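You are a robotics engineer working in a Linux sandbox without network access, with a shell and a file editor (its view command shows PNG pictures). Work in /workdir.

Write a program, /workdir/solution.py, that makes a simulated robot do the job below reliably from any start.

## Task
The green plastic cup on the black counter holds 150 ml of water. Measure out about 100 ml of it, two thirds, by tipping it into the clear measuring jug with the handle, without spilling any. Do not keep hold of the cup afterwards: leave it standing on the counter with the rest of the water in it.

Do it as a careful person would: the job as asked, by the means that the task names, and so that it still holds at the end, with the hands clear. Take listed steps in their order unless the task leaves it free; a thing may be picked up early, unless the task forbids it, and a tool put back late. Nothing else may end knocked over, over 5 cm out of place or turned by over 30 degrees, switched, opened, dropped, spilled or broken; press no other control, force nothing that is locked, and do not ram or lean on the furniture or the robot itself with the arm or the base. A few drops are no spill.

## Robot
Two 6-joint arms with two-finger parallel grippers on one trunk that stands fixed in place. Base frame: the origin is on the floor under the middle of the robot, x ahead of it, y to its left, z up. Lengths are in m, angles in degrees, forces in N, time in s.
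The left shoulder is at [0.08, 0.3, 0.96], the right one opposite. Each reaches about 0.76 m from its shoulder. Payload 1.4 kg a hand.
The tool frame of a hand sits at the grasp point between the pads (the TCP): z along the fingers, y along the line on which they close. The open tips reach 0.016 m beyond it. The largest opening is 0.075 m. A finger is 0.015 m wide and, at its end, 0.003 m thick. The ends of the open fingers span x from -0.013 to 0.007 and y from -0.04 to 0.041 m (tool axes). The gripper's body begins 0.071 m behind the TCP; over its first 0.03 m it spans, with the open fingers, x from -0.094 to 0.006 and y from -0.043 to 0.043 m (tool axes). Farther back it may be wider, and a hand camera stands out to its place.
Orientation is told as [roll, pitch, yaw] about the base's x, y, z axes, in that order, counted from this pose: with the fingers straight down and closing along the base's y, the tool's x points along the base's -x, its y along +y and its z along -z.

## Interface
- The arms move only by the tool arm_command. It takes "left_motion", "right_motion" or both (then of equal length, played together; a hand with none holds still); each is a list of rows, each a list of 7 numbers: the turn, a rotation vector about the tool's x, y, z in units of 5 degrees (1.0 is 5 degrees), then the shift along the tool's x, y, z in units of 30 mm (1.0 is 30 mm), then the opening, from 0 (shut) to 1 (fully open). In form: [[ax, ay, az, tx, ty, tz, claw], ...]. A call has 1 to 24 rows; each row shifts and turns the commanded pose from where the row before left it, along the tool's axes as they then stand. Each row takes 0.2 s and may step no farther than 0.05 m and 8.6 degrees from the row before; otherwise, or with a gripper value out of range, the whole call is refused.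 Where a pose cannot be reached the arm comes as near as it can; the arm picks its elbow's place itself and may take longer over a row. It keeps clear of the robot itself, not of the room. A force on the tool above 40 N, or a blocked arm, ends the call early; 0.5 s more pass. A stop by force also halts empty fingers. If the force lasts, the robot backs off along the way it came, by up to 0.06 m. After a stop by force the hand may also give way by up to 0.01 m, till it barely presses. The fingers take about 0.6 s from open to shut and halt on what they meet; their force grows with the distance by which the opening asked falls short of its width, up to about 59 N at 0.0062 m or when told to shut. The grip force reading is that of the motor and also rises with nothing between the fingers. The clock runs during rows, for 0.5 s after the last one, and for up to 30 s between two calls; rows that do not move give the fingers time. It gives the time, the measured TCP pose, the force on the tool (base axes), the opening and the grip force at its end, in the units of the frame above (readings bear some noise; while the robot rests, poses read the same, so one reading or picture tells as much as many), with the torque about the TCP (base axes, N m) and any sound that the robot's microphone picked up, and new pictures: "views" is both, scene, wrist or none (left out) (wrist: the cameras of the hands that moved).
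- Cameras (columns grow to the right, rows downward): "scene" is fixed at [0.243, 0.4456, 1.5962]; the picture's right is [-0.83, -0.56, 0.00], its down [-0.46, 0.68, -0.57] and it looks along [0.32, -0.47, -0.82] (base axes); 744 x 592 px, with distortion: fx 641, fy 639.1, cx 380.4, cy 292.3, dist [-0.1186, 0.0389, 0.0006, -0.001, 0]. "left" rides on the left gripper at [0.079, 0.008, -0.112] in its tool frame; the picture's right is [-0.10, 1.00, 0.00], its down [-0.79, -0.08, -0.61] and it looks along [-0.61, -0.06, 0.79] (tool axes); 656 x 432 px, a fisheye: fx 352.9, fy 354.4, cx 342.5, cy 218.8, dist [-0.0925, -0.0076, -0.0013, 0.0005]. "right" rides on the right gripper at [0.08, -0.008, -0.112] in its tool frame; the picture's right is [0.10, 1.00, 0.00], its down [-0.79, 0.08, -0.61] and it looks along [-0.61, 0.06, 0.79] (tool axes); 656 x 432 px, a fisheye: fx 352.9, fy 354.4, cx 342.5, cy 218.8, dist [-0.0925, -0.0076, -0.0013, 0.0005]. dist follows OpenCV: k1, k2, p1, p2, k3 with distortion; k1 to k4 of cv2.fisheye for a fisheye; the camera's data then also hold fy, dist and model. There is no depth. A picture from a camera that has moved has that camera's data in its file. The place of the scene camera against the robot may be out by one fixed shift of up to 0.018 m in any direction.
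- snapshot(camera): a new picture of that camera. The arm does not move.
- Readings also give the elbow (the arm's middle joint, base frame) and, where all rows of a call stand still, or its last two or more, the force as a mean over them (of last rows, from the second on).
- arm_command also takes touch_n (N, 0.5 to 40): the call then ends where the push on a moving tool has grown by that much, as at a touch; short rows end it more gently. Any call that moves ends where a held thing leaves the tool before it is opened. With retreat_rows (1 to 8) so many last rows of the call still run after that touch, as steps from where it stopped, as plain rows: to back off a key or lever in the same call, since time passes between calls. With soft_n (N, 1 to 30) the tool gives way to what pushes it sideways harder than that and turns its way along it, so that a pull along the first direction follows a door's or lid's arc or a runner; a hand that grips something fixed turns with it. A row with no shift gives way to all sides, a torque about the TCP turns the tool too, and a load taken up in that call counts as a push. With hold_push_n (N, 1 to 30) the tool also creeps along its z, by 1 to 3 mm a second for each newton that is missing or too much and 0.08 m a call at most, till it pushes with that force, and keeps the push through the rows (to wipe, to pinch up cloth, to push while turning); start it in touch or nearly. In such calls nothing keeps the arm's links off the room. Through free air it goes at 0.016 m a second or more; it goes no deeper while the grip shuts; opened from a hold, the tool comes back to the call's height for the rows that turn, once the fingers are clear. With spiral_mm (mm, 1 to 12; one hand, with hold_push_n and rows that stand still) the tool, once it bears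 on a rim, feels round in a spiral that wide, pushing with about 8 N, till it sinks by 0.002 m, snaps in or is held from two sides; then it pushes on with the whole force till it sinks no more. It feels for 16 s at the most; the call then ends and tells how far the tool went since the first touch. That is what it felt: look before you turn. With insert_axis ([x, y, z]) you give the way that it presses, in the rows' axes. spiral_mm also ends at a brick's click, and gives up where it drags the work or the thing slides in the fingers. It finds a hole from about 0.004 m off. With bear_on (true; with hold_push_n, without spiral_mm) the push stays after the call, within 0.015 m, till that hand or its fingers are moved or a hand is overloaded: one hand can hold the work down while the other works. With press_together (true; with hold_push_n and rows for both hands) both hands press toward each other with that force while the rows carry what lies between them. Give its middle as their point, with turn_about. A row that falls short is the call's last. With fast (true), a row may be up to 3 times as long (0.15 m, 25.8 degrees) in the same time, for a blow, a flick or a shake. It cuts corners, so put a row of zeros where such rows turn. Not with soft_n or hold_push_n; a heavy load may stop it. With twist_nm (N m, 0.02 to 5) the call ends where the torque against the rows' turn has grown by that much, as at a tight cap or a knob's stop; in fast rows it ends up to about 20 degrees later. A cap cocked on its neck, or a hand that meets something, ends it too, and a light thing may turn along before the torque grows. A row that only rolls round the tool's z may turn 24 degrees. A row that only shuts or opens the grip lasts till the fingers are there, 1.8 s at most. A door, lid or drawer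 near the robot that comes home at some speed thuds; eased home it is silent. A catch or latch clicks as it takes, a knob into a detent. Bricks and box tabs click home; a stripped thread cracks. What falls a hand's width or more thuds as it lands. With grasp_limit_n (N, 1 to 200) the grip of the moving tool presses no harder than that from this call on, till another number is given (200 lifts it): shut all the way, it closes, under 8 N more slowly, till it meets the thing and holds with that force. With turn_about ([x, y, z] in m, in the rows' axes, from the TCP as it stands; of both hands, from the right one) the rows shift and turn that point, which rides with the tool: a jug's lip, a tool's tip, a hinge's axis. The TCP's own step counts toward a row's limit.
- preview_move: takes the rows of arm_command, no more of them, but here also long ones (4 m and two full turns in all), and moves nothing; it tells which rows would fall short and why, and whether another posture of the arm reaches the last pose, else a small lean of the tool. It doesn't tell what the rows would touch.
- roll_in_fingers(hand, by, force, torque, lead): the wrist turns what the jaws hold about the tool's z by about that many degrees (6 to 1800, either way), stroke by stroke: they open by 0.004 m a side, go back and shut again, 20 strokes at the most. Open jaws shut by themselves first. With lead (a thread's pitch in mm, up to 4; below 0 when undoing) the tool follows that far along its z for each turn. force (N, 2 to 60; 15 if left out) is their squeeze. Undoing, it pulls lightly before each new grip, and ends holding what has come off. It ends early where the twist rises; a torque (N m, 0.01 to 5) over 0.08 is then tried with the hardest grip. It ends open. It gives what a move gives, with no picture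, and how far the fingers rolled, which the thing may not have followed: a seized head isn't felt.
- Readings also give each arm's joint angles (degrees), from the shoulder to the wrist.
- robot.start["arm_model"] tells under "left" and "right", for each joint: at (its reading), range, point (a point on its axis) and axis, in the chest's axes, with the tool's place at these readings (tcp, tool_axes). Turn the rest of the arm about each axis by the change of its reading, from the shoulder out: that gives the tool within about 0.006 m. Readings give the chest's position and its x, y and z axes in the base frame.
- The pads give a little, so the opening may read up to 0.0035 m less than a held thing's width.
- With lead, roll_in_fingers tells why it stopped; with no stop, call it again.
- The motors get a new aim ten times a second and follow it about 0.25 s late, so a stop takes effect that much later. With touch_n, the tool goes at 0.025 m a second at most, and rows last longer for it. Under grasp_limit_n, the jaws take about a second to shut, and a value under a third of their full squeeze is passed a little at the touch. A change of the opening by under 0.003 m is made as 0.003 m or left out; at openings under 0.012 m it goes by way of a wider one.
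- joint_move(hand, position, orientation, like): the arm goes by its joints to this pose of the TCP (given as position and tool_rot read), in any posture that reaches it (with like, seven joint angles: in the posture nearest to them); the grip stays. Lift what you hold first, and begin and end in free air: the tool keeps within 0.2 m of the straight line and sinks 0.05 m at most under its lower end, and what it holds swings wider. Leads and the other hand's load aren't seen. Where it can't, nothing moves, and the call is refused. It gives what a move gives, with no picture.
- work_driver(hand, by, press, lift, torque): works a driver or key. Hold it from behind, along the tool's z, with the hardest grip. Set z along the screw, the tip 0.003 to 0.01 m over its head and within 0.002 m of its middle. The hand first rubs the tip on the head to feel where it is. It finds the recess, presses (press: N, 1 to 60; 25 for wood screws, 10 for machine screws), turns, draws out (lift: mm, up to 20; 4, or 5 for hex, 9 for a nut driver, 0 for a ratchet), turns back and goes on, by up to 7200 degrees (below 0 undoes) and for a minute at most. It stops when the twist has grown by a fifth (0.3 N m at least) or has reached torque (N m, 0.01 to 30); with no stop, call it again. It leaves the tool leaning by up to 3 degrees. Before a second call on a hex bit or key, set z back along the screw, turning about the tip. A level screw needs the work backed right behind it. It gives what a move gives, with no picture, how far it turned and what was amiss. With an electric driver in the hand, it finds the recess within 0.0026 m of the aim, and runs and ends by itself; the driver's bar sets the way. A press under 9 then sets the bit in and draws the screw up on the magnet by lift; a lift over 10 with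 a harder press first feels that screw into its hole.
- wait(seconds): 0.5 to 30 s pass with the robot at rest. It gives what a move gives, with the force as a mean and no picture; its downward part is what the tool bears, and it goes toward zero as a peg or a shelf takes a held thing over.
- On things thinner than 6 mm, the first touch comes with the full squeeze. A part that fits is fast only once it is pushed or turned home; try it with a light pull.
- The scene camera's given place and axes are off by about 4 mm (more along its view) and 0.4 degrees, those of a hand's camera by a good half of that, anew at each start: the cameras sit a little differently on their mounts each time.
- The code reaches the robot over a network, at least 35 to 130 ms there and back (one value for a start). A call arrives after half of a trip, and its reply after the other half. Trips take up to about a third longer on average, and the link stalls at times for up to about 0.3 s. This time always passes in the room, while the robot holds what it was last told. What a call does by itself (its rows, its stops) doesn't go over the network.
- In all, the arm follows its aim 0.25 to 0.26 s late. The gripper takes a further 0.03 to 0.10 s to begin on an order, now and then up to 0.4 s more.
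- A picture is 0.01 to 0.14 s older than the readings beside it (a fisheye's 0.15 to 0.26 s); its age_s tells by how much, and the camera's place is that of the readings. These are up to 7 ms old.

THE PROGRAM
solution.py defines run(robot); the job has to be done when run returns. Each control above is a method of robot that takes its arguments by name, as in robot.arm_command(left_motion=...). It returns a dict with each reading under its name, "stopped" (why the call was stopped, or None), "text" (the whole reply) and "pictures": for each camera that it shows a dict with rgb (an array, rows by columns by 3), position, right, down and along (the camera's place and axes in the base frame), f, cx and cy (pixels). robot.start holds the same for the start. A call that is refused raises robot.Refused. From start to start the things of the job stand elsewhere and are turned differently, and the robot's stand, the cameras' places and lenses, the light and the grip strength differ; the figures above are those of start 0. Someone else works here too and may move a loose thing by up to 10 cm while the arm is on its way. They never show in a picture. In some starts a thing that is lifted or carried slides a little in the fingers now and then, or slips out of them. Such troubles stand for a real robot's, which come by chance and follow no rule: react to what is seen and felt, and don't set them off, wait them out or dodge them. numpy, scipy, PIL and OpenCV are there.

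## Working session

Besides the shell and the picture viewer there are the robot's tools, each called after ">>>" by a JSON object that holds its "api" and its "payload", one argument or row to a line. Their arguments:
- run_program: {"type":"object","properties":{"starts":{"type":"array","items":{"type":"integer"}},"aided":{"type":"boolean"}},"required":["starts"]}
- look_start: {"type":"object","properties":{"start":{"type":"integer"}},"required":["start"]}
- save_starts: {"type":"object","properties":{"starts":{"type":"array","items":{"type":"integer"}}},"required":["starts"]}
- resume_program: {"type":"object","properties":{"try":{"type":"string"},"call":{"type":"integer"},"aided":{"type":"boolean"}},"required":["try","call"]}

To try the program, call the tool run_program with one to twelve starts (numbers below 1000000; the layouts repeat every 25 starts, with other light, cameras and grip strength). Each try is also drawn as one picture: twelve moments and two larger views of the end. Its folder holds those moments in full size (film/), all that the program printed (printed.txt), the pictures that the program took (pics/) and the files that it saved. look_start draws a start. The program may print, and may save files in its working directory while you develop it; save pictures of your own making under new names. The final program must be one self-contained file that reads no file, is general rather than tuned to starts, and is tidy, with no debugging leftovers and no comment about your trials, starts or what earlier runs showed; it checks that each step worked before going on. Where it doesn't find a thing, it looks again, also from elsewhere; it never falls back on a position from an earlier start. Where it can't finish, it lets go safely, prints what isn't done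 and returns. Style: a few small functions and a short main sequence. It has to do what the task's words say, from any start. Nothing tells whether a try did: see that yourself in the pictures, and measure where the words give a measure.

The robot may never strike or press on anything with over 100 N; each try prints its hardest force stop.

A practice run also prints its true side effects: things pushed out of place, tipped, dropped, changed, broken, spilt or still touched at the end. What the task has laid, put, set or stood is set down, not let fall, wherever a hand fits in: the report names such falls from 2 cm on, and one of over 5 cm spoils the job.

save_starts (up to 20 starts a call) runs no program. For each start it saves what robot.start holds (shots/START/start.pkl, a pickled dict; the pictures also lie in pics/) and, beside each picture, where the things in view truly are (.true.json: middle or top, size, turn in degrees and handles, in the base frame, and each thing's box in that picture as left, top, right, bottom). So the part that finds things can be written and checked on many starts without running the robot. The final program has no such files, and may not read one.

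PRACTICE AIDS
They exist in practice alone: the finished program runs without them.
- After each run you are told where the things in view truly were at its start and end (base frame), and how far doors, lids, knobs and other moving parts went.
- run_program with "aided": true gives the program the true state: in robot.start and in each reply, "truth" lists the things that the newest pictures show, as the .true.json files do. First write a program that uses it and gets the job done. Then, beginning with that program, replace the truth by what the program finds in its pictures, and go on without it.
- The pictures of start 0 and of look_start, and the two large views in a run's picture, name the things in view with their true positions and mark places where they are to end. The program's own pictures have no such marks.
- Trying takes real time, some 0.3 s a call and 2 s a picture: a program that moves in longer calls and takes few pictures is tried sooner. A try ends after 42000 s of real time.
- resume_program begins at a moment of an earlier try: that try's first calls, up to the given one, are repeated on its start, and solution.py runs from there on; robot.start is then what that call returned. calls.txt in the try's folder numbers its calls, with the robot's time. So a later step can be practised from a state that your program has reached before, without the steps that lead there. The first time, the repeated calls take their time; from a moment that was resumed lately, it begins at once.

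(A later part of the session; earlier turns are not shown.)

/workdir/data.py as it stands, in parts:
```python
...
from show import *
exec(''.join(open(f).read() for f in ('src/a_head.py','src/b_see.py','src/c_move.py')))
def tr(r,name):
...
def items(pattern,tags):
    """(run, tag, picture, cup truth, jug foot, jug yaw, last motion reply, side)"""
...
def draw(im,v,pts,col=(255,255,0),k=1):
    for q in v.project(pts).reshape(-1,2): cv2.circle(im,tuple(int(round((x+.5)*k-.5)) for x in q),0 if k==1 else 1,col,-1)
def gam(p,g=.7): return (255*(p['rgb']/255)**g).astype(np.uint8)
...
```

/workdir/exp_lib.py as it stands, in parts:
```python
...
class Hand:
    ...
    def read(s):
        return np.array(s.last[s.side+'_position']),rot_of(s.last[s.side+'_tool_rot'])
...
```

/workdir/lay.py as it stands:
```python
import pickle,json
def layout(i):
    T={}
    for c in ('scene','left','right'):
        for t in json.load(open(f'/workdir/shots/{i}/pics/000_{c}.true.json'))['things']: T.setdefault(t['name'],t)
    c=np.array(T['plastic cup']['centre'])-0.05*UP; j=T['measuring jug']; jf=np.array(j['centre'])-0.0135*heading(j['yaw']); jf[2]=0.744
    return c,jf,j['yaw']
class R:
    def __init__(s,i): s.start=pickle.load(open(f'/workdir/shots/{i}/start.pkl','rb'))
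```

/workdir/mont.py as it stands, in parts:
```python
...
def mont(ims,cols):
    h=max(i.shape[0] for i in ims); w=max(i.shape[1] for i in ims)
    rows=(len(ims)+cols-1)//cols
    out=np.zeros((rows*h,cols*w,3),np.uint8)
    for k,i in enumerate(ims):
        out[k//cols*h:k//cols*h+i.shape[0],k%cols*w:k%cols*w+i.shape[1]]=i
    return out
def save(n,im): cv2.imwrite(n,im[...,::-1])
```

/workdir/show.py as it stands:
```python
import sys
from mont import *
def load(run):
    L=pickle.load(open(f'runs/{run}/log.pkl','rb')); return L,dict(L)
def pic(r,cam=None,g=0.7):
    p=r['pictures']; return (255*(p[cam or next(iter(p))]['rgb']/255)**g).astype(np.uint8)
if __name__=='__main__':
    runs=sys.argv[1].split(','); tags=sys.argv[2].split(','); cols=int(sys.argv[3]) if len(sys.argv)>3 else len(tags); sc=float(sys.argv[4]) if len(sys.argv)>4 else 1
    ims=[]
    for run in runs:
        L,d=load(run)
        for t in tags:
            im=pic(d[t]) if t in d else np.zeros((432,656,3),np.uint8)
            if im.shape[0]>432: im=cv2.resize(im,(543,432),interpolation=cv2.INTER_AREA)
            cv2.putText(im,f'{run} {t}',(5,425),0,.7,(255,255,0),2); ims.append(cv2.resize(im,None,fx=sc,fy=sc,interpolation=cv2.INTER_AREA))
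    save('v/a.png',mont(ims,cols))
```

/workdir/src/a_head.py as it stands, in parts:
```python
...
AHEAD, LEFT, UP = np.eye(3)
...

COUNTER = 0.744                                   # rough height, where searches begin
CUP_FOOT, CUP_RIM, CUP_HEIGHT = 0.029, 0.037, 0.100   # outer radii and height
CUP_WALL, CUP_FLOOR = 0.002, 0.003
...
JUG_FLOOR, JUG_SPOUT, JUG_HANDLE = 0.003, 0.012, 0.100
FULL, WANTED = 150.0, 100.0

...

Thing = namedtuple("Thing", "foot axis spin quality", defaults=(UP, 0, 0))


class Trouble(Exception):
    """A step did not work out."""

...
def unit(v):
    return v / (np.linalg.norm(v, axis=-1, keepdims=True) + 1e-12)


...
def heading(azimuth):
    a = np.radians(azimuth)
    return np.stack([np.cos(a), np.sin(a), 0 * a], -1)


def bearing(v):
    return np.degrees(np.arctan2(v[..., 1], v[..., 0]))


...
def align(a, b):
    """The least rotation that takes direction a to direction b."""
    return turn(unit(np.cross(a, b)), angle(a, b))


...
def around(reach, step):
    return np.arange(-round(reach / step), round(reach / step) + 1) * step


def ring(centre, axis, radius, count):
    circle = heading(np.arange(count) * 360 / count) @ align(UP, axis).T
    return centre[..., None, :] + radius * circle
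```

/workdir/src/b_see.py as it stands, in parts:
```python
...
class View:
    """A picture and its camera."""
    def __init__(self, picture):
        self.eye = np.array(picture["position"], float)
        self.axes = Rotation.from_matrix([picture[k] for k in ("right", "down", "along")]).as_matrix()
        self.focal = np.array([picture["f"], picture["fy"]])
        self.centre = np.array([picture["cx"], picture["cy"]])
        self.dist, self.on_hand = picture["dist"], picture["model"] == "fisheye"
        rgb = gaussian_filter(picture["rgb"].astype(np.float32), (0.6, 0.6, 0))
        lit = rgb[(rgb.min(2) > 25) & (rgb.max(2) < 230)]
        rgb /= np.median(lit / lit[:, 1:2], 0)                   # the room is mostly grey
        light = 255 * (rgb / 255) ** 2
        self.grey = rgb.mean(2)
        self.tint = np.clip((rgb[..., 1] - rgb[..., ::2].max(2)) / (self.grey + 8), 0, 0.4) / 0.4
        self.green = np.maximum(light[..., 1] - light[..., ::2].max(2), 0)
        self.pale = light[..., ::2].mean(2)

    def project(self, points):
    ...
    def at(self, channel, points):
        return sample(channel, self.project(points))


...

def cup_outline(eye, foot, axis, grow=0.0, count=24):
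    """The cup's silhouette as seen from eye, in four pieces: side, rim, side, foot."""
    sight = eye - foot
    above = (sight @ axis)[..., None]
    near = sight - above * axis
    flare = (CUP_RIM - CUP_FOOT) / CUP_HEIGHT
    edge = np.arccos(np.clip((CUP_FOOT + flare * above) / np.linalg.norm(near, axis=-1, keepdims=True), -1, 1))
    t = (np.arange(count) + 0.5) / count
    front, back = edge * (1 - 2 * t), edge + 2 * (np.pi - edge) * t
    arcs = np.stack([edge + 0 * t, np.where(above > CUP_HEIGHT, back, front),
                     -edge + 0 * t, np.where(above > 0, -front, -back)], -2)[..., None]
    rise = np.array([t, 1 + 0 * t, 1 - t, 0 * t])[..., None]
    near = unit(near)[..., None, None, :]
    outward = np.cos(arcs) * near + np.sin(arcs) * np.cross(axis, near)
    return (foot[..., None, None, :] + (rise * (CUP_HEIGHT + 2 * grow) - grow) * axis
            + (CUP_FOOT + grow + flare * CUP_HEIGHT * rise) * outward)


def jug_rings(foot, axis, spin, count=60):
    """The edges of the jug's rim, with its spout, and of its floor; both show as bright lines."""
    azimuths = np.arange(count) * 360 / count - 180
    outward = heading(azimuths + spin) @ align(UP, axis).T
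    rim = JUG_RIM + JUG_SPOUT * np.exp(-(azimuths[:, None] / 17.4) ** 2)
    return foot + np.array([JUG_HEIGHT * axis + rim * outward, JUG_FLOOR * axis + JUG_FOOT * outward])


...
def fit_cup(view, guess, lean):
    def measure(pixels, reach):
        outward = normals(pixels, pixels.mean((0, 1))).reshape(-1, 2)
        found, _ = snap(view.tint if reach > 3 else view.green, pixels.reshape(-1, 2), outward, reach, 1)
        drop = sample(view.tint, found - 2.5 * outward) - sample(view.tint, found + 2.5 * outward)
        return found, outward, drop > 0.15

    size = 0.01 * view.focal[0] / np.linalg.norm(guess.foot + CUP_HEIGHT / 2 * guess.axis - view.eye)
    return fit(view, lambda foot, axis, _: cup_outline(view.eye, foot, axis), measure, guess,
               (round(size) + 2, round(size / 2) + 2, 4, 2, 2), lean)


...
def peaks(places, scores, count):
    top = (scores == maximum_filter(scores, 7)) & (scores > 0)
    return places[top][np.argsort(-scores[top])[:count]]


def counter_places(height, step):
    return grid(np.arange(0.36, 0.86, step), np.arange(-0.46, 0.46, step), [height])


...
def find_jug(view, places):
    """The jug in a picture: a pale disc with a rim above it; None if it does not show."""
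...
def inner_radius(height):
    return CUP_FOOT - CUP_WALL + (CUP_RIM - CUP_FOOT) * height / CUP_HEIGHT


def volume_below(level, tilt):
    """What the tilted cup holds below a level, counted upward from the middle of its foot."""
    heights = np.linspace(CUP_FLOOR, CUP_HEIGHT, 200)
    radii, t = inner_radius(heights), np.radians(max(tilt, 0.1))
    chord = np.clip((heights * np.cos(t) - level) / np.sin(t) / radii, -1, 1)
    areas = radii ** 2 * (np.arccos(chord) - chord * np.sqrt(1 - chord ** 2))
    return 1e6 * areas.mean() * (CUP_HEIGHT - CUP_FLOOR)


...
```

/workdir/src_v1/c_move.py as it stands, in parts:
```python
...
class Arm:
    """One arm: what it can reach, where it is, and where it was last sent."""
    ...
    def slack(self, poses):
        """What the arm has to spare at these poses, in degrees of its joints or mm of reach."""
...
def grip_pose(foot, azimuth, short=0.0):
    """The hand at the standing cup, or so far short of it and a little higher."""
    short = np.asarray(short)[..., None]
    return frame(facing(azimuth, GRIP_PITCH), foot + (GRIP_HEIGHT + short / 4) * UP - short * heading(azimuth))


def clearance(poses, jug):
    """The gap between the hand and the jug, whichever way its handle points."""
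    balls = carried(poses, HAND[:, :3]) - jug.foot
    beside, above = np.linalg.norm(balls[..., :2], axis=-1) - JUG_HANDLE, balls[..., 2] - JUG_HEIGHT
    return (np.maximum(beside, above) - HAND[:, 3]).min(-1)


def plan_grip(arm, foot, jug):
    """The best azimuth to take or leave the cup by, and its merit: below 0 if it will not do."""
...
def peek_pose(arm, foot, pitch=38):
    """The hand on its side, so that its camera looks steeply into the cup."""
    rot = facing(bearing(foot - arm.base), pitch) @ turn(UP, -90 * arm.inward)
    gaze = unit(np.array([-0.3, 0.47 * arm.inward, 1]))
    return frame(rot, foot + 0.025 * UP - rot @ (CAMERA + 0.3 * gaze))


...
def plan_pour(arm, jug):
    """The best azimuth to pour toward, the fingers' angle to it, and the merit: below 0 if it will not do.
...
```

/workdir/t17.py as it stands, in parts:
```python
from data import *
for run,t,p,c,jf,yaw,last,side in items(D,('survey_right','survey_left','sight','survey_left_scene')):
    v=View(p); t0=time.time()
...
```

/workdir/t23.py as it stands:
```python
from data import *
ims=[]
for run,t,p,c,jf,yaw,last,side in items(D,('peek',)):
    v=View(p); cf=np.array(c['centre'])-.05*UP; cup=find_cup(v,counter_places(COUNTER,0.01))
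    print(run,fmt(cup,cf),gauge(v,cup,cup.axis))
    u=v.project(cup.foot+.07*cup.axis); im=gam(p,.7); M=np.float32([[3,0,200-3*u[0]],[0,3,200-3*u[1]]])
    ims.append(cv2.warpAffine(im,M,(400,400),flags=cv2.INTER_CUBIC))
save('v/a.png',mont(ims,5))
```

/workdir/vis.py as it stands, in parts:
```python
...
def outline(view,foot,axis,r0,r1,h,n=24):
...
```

View /workdir/v/a.png

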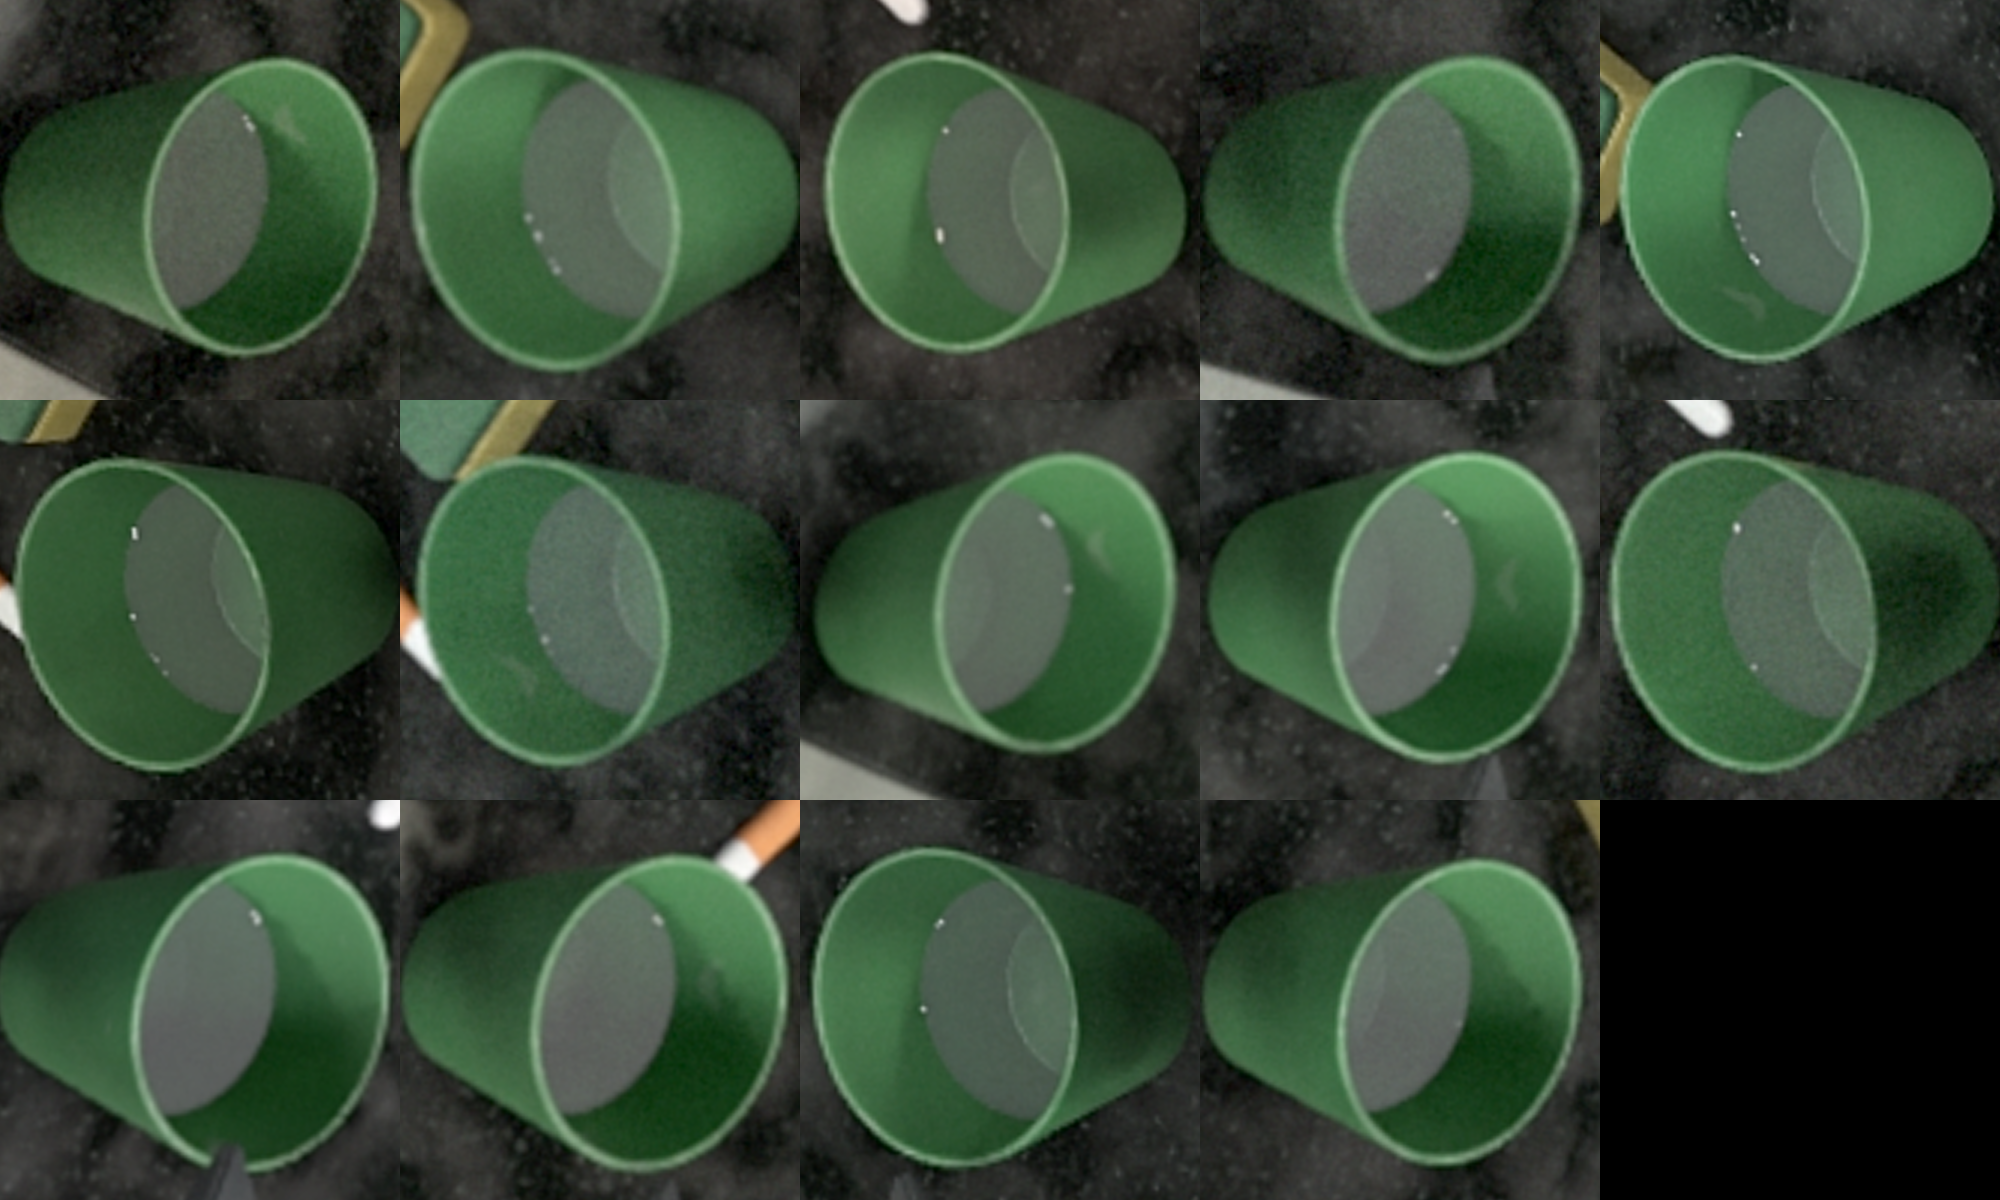

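```bash
cd /workdir; python - <<'E'
s=open('src/b_see.py').read()
s=s.replace(s[s.index('def volume_below'):],'''def volume_below(level, tilt=0.0):
    """What the tilted cup holds below a level, counted upward from the middle of its foot."""
    heights = np.linspace(CUP_FLOOR, CUP_HEIGHT, 400)
    radii, t = inner_radius(heights), np.radians(max(tilt, 0.5))
    chord = np.clip((heights * np.cos(t) - level) / np.sin(t) / radii, -1, 1)
    areas = radii ** 2 * (np.arccos(chord) - chord * np.sqrt(1 - chord ** 2))
    return 1e6 * areas.mean() * (CUP_HEIGHT - CUP_FLOOR)


def gauge(view, cup):
    """The water in the standing cup, from where its grey surface meets the green wall; None if that does not show."""
    levels = np.arange(CUP_FLOOR, CUP_HEIGHT - 0.015, 0.00025)
    rot = align(UP, cup.axis)
    eye = (view.eye - cup.foot) @ rot
    wall = inner_radius(levels)[:, None, None] * heading(bearing(-eye) + around(50, 2)) + levels[:, None, None] * UP
    mouth = wall + (eye - wall) * (CUP_HEIGHT - wall[..., 2:]) / (eye[2] - wall[..., 2:])
    shown = np.linalg.norm(mouth[..., :2], axis=-1) < CUP_RIM - 0.005
    rise = gaussian_filter1d(view.at(view.tint, cup.foot + wall @ rot.T), 6, axis=0, order=1)
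    steps = (rise * shown).sum(1) / np.maximum(shown.sum(1), 15)
    return volume_below(levels[steps.argmax()]) if steps.max() > 0.01 else None
''')
s=s.replace("        self.pale = light[..., ::2].mean(2)\n","")
open('src/b_see.py','w').write(s)
E
sed -i 's/gauge(v,cup,cup.axis)/gauge(v,cup)/' t23.py; python t23.py
cat > t24.py <<'E'
from data import *
ims=[]
for run,t,p,c,jf,yaw,last,side in list(items(D,('survey_right','survey_left')))[:20]:
    v=View(p); jug=find_jug(v,counter_places(COUNTER,0.006))
    u=v.project(jf+.08*UP); im=cv2.resize(gam(p,.7),None,fx=2,fy=2,interpolation=cv2.INTER_CUBIC)
    if jug: draw(im,v,jug_rings(jug.foot,jug.axis,jug.spin,24),(255,0,0),2)
    im=cv2.warpAffine(im,np.float32([[1,0,200-2*u[0]],[0,1,200-2*u[1]]]),(400,400)); cv2.putText(im,f'{run} {side} {jug.quality:.2f}',(5,20),0,.6,(255,255,0),1); ims.append(im)
save('v/a.png',mont(ims,5))
E
python t24.py
```

```text
008/0 [  6   6 -13] [ 1.7 -1.8] q0.91 153.09600592711288
008/5 [12  6 13] [-4.1 -3.3] q0.82 152.30835492707922
009/1 [ -7   0 -18] [ 3.2 -2.9] q0.96 153.09600592711288
009/3 [ 2 -8  2] [0.3 1.8] q0.81 153.8847359178574
009/4 [ 7  6 -1] [-1.  -1.8] q0.94 153.8847359178574
009/6 [12  1  8] [-3.1  0.6] q0.91 153.09600592711288
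009/7 [7 4 3] [-1.4 -1.6] q0.93 152.30835492707922
009/12 [ -2  13 -20] [ 3.4 -1. ] q0.75 153.09600592711288
009/15 [ -6 -11   4] [1.6 3.8] q0.94 153.8847359178574
009/18 [ 7 10 13] [-3.  -3.9] q0.93 153.09600592711288
009/20 [  2 -19  15] [-1.6  3.9] q0.90 153.8847359178574
009/22 [-1 -5  8] [-1.5  1.3] q0.85 153.8847359178574
009/24 [ 1 10  6] [-1.8 -4.7] q0.91 153.09600592711288
009/34 [ 9  6 -3] [-0.9 -1.7] q0.92 153.09600592711288
```

View /workdir/v/a.png

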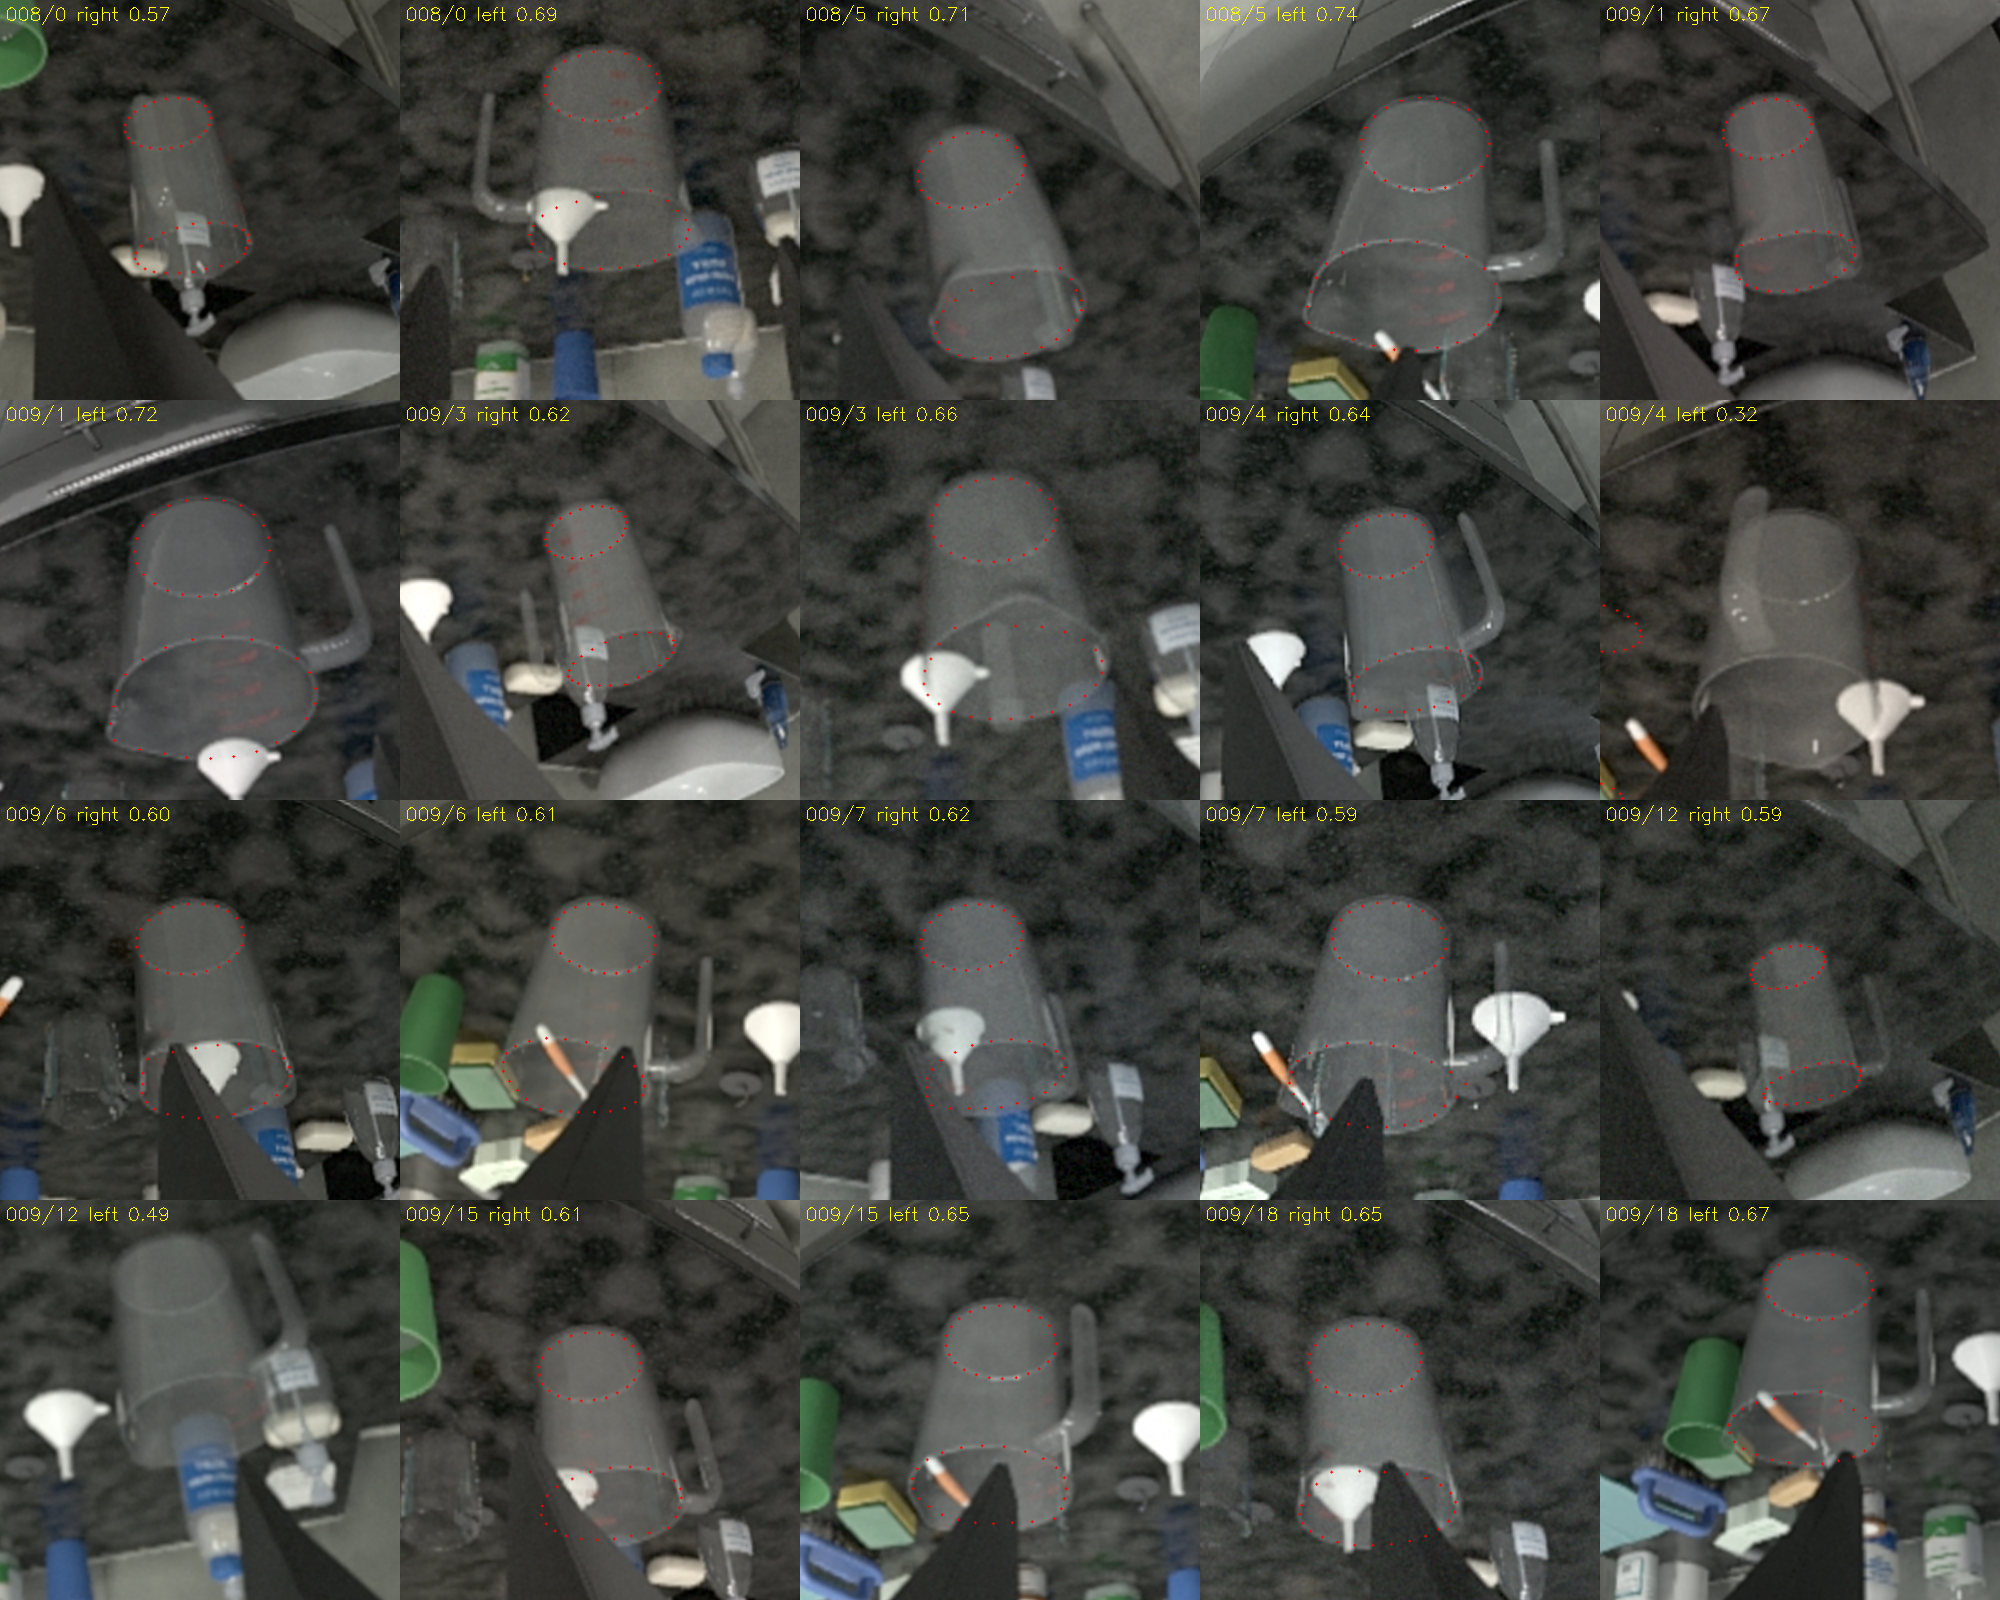

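```bash
cd /workdir; python - <<'E'
h=open('src/a_head.py').read()
h=h.replace(h[h.index('COUNTER = '):h.index('FULL, WANTED')],'''Shape = namedtuple("Shape", "foot rim height floor")      # two outer radii and two heights
Thing = namedtuple("Thing", "foot axis spin quality", defaults=(UP, 0, 0))

COUNTER = 0.744                                   # rough height, where searches begin
CUP, CUP_WALL = Shape(0.029, 0.037, 0.100, 0.004), 0.002
JUG, JUG_SPOUT, JUG_HANDLE = Shape(0.0486, 0.059, 0.145, 0.003), 0.012, 0.100
''')
h=h.replace('''
Thing = namedtuple("Thing", "foot axis spin quality", defaults=(UP, 0, 0))


class''','''

class''')
s=open('src/b_see.py').read(); m=open('src/c_move.py').read()
s=s.replace(s[s.index('def cup_outline'):s.index('def jug_rings')],'''def outline(shape, eye, foot, axis, grow=0.0, count=24):
    """A vessel's silhouette as seen from eye, in four pieces: side, foot, side, rim."""
    sight = eye - foot
    above = (sight @ axis)[..., None]
    near = sight - above * axis
    flare = (shape.rim - shape.foot) / shape.height
    edge = np.arccos(np.clip((shape.foot + flare * above) / np.linalg.norm(near, axis=-1, keepdims=True), -1, 1))
    t = (np.arange(count) + 0.5) / count
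    front, back = edge * (1 - 2 * t), edge + 2 * (np.pi - edge) * t
    arcs = np.stack([-edge + 0 * t, np.where(above > 0, -front, -back),
                     edge + 0 * t, np.where(above > shape.height, back, front)], -2)[..., None]
    rise = np.array([1 - t, 0 * t, t, 1 + 0 * t])[..., None]
    near = unit(near)[..., None, None, :]
    outward = np.cos(arcs) * near + np.sin(arcs) * np.cross(axis, near)
    return (foot[..., None, None, :] + (rise * (shape.height + 2 * grow) - grow) * axis
            + (shape.foot + grow + flare * shape.height * rise) * outward)


''')
s=s.replace('cup_outline(view.eye','outline(CUP, view.eye')
def ren(s):
    for a in ('CUP','JUG'):
        for b in ('FOOT','RIM','HEIGHT','FLOOR'): s=s.replace(f'{a}_{b}',f'{a}.{b.lower()}')
    return s
open('src/a_head.py','w').write(h); open('src/b_see.py','w').write(ren(s)); open('src/c_move.py','w').write(ren(m))
E
cat > t25.py <<'E'
from data import *
exec(open('lay.py').read())
def stage(v,places):
    c=lambda a,b,k=.15:np.clip((a-b)/(b+20),-k,k)
    i,o=(v.at(v.grey,ring(places,UP,JUG.foot+g,24)) for g in(-.007,.007)); A=c(i,o).mean(-1)
    i,o=(v.at(v.grey,outline(JUG,v.eye,places,UP,g,10)[...,:3,:,:]) for g in(-.006,.007)); B=c(i,o,.25).mean((-1,-2)); B2=c(i,o,.25).mean(-1).min(-1)
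    i=v.at(v.grey,np.concatenate([ring(places,UP,r,12) for r in(.012,.025,.038)],-2)); U=i.std(-1)/(i.mean(-1)+20)
    return A,B,A+B,A+B2,A+B-U,A+B2-U, A+B-2*U
S=[(run+t,p,jf) for run,t,p,c,jf,yaw,last,side in items(D,('survey_right','survey_left','sight','survey_left_scene'))]
S+=[(f'shot{i}',R(i).start['pictures']['scene'],layout(i)[1]) for i in range(40)]
K=[]
for n,p,jf in S:
    v=View(p); places=counter_places(COUNTER,0.008); row=[]
    for sc in stage(v,places):
        P=peaks(places,sc+1,30); d=np.linalg.norm(P-jf,axis=1)<(.06 if v.on_hand else .035); row.append(d.argmax() if d.any() else 99)
    K.append(row)
    if max(row)>0: print(n,row)
K=np.array(K); print((K==0).sum(0),(K<3).sum(0),len(K))
E
python t25.py | sed 's/np.int64//g'
```

```text
008/0survey_left [(1), (0), (0), (0), (0), (0), (0)]
008/0sight [(0), (2), (0), (0), (0), (0), (0)]
008/5survey_right [(2), (0), (0), (0), (0), (0), (0)]
008/5survey_left_scene [(1), 99, (3), (1), (4), (5), (13)]
008/5sight [(0), (1), (0), (0), (0), (0), (0)]
009/1survey_left_scene [99, 99, 99, 99, 99, 99, 99]
009/3survey_left [(1), (0), (0), (0), (0), (0), (0)]
009/3survey_left_scene [(0), (5), (0), (0), (0), (0), (0)]
009/3sight [(0), (5), (0), (1), (0), (0), (0)]
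009/4survey_left [(10), (0), (0), (0), (0), (0), (0)]
009/4survey_left_scene [99, (10), (16), (6), 99, (20), 99]
009/4sight [(0), (26), (1), (2), (0), (0), (0)]
009/6survey_left_scene [(1), (1), (0), (0), (0), (0), (0)]
009/6sight [(0), (2), (0), (0), (0), (0), (0)]
009/7survey_right [(1), (0), (0), (0), (0), (0), (0)]
009/7survey_left [(4), (0), (0), (0), (0), (0), (0)]
009/7survey_left_scene [(14), (29), (19), (16), (16), (15), (18)]
009/7sight [(0), (2), (0), (0), (0), (0), (0)]
009/12survey_right [(2), (0), (0), (0), (15), (0), (14)]
009/12survey_left [(1), (3), (1), (5), (0), (0), (0)]
009/12survey_left_scene [(0), (17), (0), (0), (0), (0), (0)]
009/12sight [(0), (4), (0), (0), (0), (0), (2)]
009/15survey_right [(3), (0), (0), (0), (0), (0), (0)]
009/15survey_left [(1), (0), (0), (0), (0), (0), (0)]
009/15survey_left_scene [(0), (0), (0), (1), (3), (5), (12)]
009/15sight [(0), 99, (1), (1), (0), (0), (5)]
009/18survey_right [(4), (0), (0), (0), 99, (0), 99]
009/20survey_right [(2), (0), (0), (0), (0), (0), (0)]
009/20survey_left [(2), (0), (0), (0), (0), (0), (0)]
009/20survey_left_scene [(14), 99, 99, (15), 99, (28), 99]
009/20sight [(0), (11), (0), (0), (0), (0), (0)]
009/22survey_right [(8), (0), (1), (0), (0), (0), (0)]
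009/22survey_left [(2), (0), (0), (0), (0), (0), (0)]
009/22sight [(0), (7), (0), (1), (0), (0), (0)]
009/24survey_left_scene [(5), (15), (1), (2), (1), (2), (6)]
009/24sight [(0), (7), (0), (5), (0), (0), (0)]
009/34survey_right [(4), 99, (27), (0), (0), (0), (0)]
009/34survey_left [(1), (0), (0), (0), (0), (0), (0)]
009/34survey_left_scene [99, (1), 99, 99, (12), (19), (11)]
009/34sight [(10), 99, (5), (5), (0), (0), (0)]
shot0 [(6), (8), (0), (0), (4), (2), (6)]
shot1 [(1), (0), (0), (0), (0), (0), (0)]
shot2 [(0), (1), (0), (1), (0), (0), (0)]
shot3 [(0), (4), (0), (0), (0), (0), (0)]
shot5 [(1), 99, 99, 99, (7), (7), (12)]
shot7 [(18), (28), (20), (18), 99, 99, 99]
shot8 [(0), 99, (0), (1), (0), (0), (0)]
shot9 [(0), (4), (0), (0), (0), (0), (0)]
shot10 [(0), (18), (2), (7), (0), (2), (0)]
shot11 [(1), (4), (0), (0), (0), (0), (0)]
shot12 [(0), (16), (0), (0), (0), (0), (0)]
shot14 [(0), (12), (1), (1), (28), 99, 99]
shot15 [99, (4), 99, 99, 99, 99, 99]
shot16 [(0), (3), (1), (1), (0), (2), (6)]
shot19 [(5), (5), (0), (1), (1), (1), (13)]
shot20 [(8), 99, 99, (22), 99, 99, 99]
shot21 [99, (16), (12), 99, 99, 99, (17)]
shot22 [(1), (0), (0), (0), (0), (0), (1)]
shot23 [(1), (0), (0), (0), (0), (0), (0)]
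shot24 [(5), (22), (3), (3), (3), (3), (6)]
shot26 [(1), (1), (3), (3), (0), (0), (0)]
shot27 [(1), (1), (0), (0), (0), (0), (0)]
shot28 [(2), 99, (1), 99, 99, 99, 99]
shot30 [(1), (4), (4), (4), (0), (0), (0)]
shot31 [(0), (1), (0), (1), (0), (0), (0)]
shot32 [(6), (5), (5), (2), (10), (7), (16)]
shot33 [99, (0), (0), (0), (0), (0), (0)]
shot34 [99, (0), 99, 99, (9), (18), (7)]
shot35 [(0), (5), (0), (1), (0), (0), (0)]
shot37 [99, (2), (2), (1), (24), 99, 99]
shot38 [(2), (0), (0), (0), 99, (10), 99]
shot39 [(20), (0), (3), (0), (15), (10), (13)]
[47 46 66 60 70 70 66] [70 57 76 76 72 75 68] 95
```

```bash
cd /workdir; cat t14.py; python - <<'E'
exec(open('data.py').read()); exec(open('lay.py').read())
for i in range(25):
    c,j,y=layout(i); r=R(i); arms=[Arm(r,s) for s in('right','left')]; J=Thing(j)
    print(i,c[:2].round(2),j[:2].round(2),'d%.2f'%np.linalg.norm(c-j),*[f'{a.side[0]}: grip {plan_grip(a,c,J)[1]:.0f} clr {1000*clearance(grip_pose(c,plan_grip(a,c,J)[0],[0,.04,.08,.12]),J).min():.0f} pour {plan_pour(a,J)[1]:.0f}/{plan_pour(a,J)[2]:.0f} peek {a.slack(peek_pose(a,c)):.0f} {1000*clearance(peek_pose(a,c),J):.0f}|' for a in arms])
for run,t,p,c,jf,yaw,last,side in items('009*',('back','down','open')):
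    print(run,t,last[side+'_position'][2],last[side+'_wrist_force'],round(c['centre'][2],4),c.get('tilt'))
E
```

```text
exec(''.join(open(f).read() for f in ('src/a_head.py','src/b_see.py','src/c_move.py','lay.py')))
for i in range(25):
    c,j,_=layout(i); jug=Thing(j,UP,1); r=R(i); o=f'{i:2d}'
    for side in ('right','left'):
        a=Arm(r,side); g,gm=plan_grip(a,c,jug); p,b,pm=plan_pour(a,jug)
        o+=f' | {side} grip {g-bearing(c-a.base):4.0f} {gm:4.0f} peek {a.slack(peek_pose(a,c)):4.0f} pour {a.inward*(p-bearing(j-a.base)):4.0f} b{b:.0f} {pm:4.0f} r {np.hypot(*(j-a.base)[:2]):.3f} {"OK" if min(gm,pm)>0 else "  "}'
    print(o)
print(a.slack(survey_pose(a,12,62)), peek_pose(a,c), c)
0 [ 0.56 -0.11] [0.67 0.16] d0.29 r: grip 85 clr 147 pour 80/-71 peek 24 180| l: grip 85 clr 100 pour 60/46 peek 23 110|
1 [ 0.68 -0.12] [0.57 0.18] d0.32 r: grip 85 clr 145 pour 80/-14 peek 23 140| l: grip -1 clr -38 pour 60/47 peek -6 110|
2 [ 0.61 -0.23] [ 0.59 -0.02] d0.20 r: grip 84 clr 34 pour 60/47 peek 24 76| l: grip -1 clr -103 pour 60/47 peek -16 53|
3 [ 0.52 -0.16] [0.62 0.21] d0.39 r: grip 73 clr 222 pour 80/-65 peek 25 256| l: grip 85 clr 161 pour 60/47 peek 23 145|
4 [ 0.62 -0.27] [0.59 0.11] d0.39 r: grip 85 clr 211 pour 72/19 peek 24 194| l: grip -1 clr 14 pour 60/47 peek -57 113|
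5 [ 0.62 -0.25] [0.54 0.06] d0.32 r: grip 85 clr 135 pour 60/47 peek 24 128| l: grip -1 clr -21 pour 60/47 peek -40 100|
6 [ 0.64 -0.2 ] [0.63 0.  ] d0.21 r: grip 85 clr 37 pour 60/44 peek 24 85| l: grip -1 clr -110 pour 60/44 peek -21 53|
7 [ 0.6  -0.21] [0.61 0.05] d0.27 r: grip 85 clr 101 pour 64/35 peek 24 130| l: grip -1 clr -102 pour 60/47 peek -2 99|
8 [ 0.58 -0.14] [0.57 0.15] d0.29 r: grip 85 clr 133 pour 76/10 peek 24 140| l: grip 85 clr 44 pour 60/47 peek 23 110|
9 [ 0.57 -0.14] [0.52 0.16] d0.30 r: grip 85 clr 132 pour 60/42 peek 24 140| l: grip 83 clr 37 pour 60/47 peek 23 107|
10 [ 0.51 -0.14] [0.53 0.16] d0.30 r: grip 75 clr 144 pour 60/42 peek 25 151| l: grip 85 clr 48 pour 60/47 peek 23 110|
11 [ 0.6  -0.23] [0.56 0.05] d0.28 r: grip 85 clr 107 pour 60/47 peek 24 124| l: grip -1 clr -72 pour 60/47 peek -11 84|
12 [ 0.56 -0.14] [0.68 0.26] d0.42 r: grip 85 clr 277 pour 80/-138 peek 25 291| l: grip 85 clr 206 pour 60/47 peek 23 186|
13 [ 0.58 -0.14] [0.58 0.17] d0.31 r: grip 85 clr 147 pour 80/-15 peek 24 151| l: grip 85 clr 61 pour 60/47 peek 23 110|
14 [ 0.5  -0.18] [0.61 0.16] d0.35 r: grip 71 clr 181 pour 80/-28 peek 26 221| l: grip 85 clr 130 pour 60/47 peek 23 110|
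15 [ 0.58 -0.17] [0.62 0.03] d0.20 r: grip 85 clr 47 pour 60/43 peek 24 93| l: grip 52 clr 10 pour 60/47 peek 23 64|
16 [ 0.55 -0.2 ] [0.47 0.15] d0.35 r: grip 79 clr 177 pour 60/47 peek 25 163| l: grip 85 clr 51 pour 60/47 peek 23 110|
17 [ 0.51 -0.09] [0.64 0.13] d0.26 r: grip 78 clr 124 pour 80/-30 peek 25 159| l: grip 85 clr 77 pour 60/47 peek 24 110|
18 [ 0.64 -0.17] [ 0.62 -0.02] d0.15 r: grip 44 clr 6 pour 60/47 peek 24 41| l: grip -1 clr -104 pour 60/44 peek -6 24|
19 [ 0.56 -0.14] [0.51 0.21] d0.36 r: grip 85 clr 188 pour 76/11 peek 25 182| l: grip 85 clr 75 pour 60/47 peek 23 110|
20 [ 0.62 -0.06] [0.57 0.16] d0.23 r: grip 85 clr 62 pour 80/3 peek 24 104| l: grip 73 clr 35 pour 60/47 peek 23 57|
21 [ 0.58 -0.12] [0.66 0.1 ] d0.23 r: grip 85 clr 87 pour 80/-30 peek 24 122| l: grip 85 clr 41 pour 60/46 peek 23 108|
22 [ 0.66 -0.07] [0.55 0.23] d0.32 r: grip 85 clr 150 pour 80/-36 peek 23 140| l: grip 84 clr 43 pour 60/47 peek 23 110|
23 [ 0.57 -0.01] [0.64 0.27] d0.29 r: grip 85 clr 150 pour 80/-118 peek 24 181| l: grip 85 clr 101 pour 60/47 peek 24 110|
24 [ 0.56 -0.19] [0.48 0.01] d0.22 r: grip 83 clr 38 pour 60/47 peek 25 53| l: grip -1 clr -46 pour 60/47 peek 23 41|
009/1 down 0.7975 [-4.1, -1.8, 4.8] 0.794 1
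009/1 open 0.7834 [-1.8, -0.7, 1.4] 0.794 0
009/3 back 0.9697 [-7.6, 9.5, -4.7] 0.966 2
009/3 down 0.7974 [-8.7, 8.6, 4.2] 0.794 1
009/3 open 0.7985 [-0.8, -0.7, 0.0] 0.794 0
009/4 back 0.9639 [0.8, 0.6, -2.4] 0.958 2
009/4 down 0.7981 [-4.6, -0.1, 4.0] 0.794 1
009/4 open 0.7987 [0.3, 0.1, -0.3] 0.794 0
009/6 back 0.9692 [-0.4, -0.4, -3.0] 0.957 1
009/6 down 0.8052 [-8.7, -1.9, 5.1] 0.794 0
009/6 open 0.8054 [-5.5, -1.4, 2.4] 0.794 0
009/7 back 0.9711 [4.4, 1.6, -1.4] 0.969 3
009/7 down 0.7948 [-3.5, -0.9, 0.5] 0.795 2
009/7 open 0.7949 [-0.7, 0.8, 0.6] 0.794 0
009/12 back 0.9528 [-7.2, 4.9, -2.6] 0.967 2
009/12 down 0.7787 [-2.6, 2.8, 2.3] 0.794 0
009/12 open 0.7784 [-5.0, 4.8, 2.6] 0.794 0
009/15 back 0.9685 [-8.0, 8.2, -3.9] 0.964 2
009/15 down 0.7972 [-3.7, 3.9, 3.0] 0.794 0
009/15 open 0.797 [-5.4, 4.3, 2.8] 0.794 0
009/18 back 0.9705 [9.4, 1.2, -0.2] 0.934 3
009/18 down 0.8291 [-6.2, -1.9, 6.5] 0.797 8
009/18 open 0.8162 [-2.2, -0.1, 2.5] 0.794 0
009/20 back 0.9806 [-6.1, 6.7, -3.2] 0.969 2
009/20 down 0.8051 [-8.5, 5.5, 3.5] 0.794 0
009/20 open 0.8058 [-4.4, 2.3, 3.3] 0.794 0
009/22 back 0.9763 [-1.6, 1.3, -1.6] 0.967 2
009/22 down 0.8033 [-2.4, 0.9, 1.8] 0.794 1
009/22 open 0.8008 [-5.7, 3.9, 1.9] 0.794 0
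009/24 back 0.9709 [2.6, 1.3, -1.0] 0.94 1
009/24 down 0.8238 [-3.9, -0.9, 6.6] 0.795 2
009/24 open 0.8069 [-1.4, -0.9, 2.5] 0.794 0
009/34 back 0.9645 [-8.8, 8.3, -3.7] 0.975 6
009/34 down 0.7817 [-2.4, 2.2, 2.6] 0.796 6
009/34 open 0.7821 [0.2, 0.0, 1.1] 0.794 0
```

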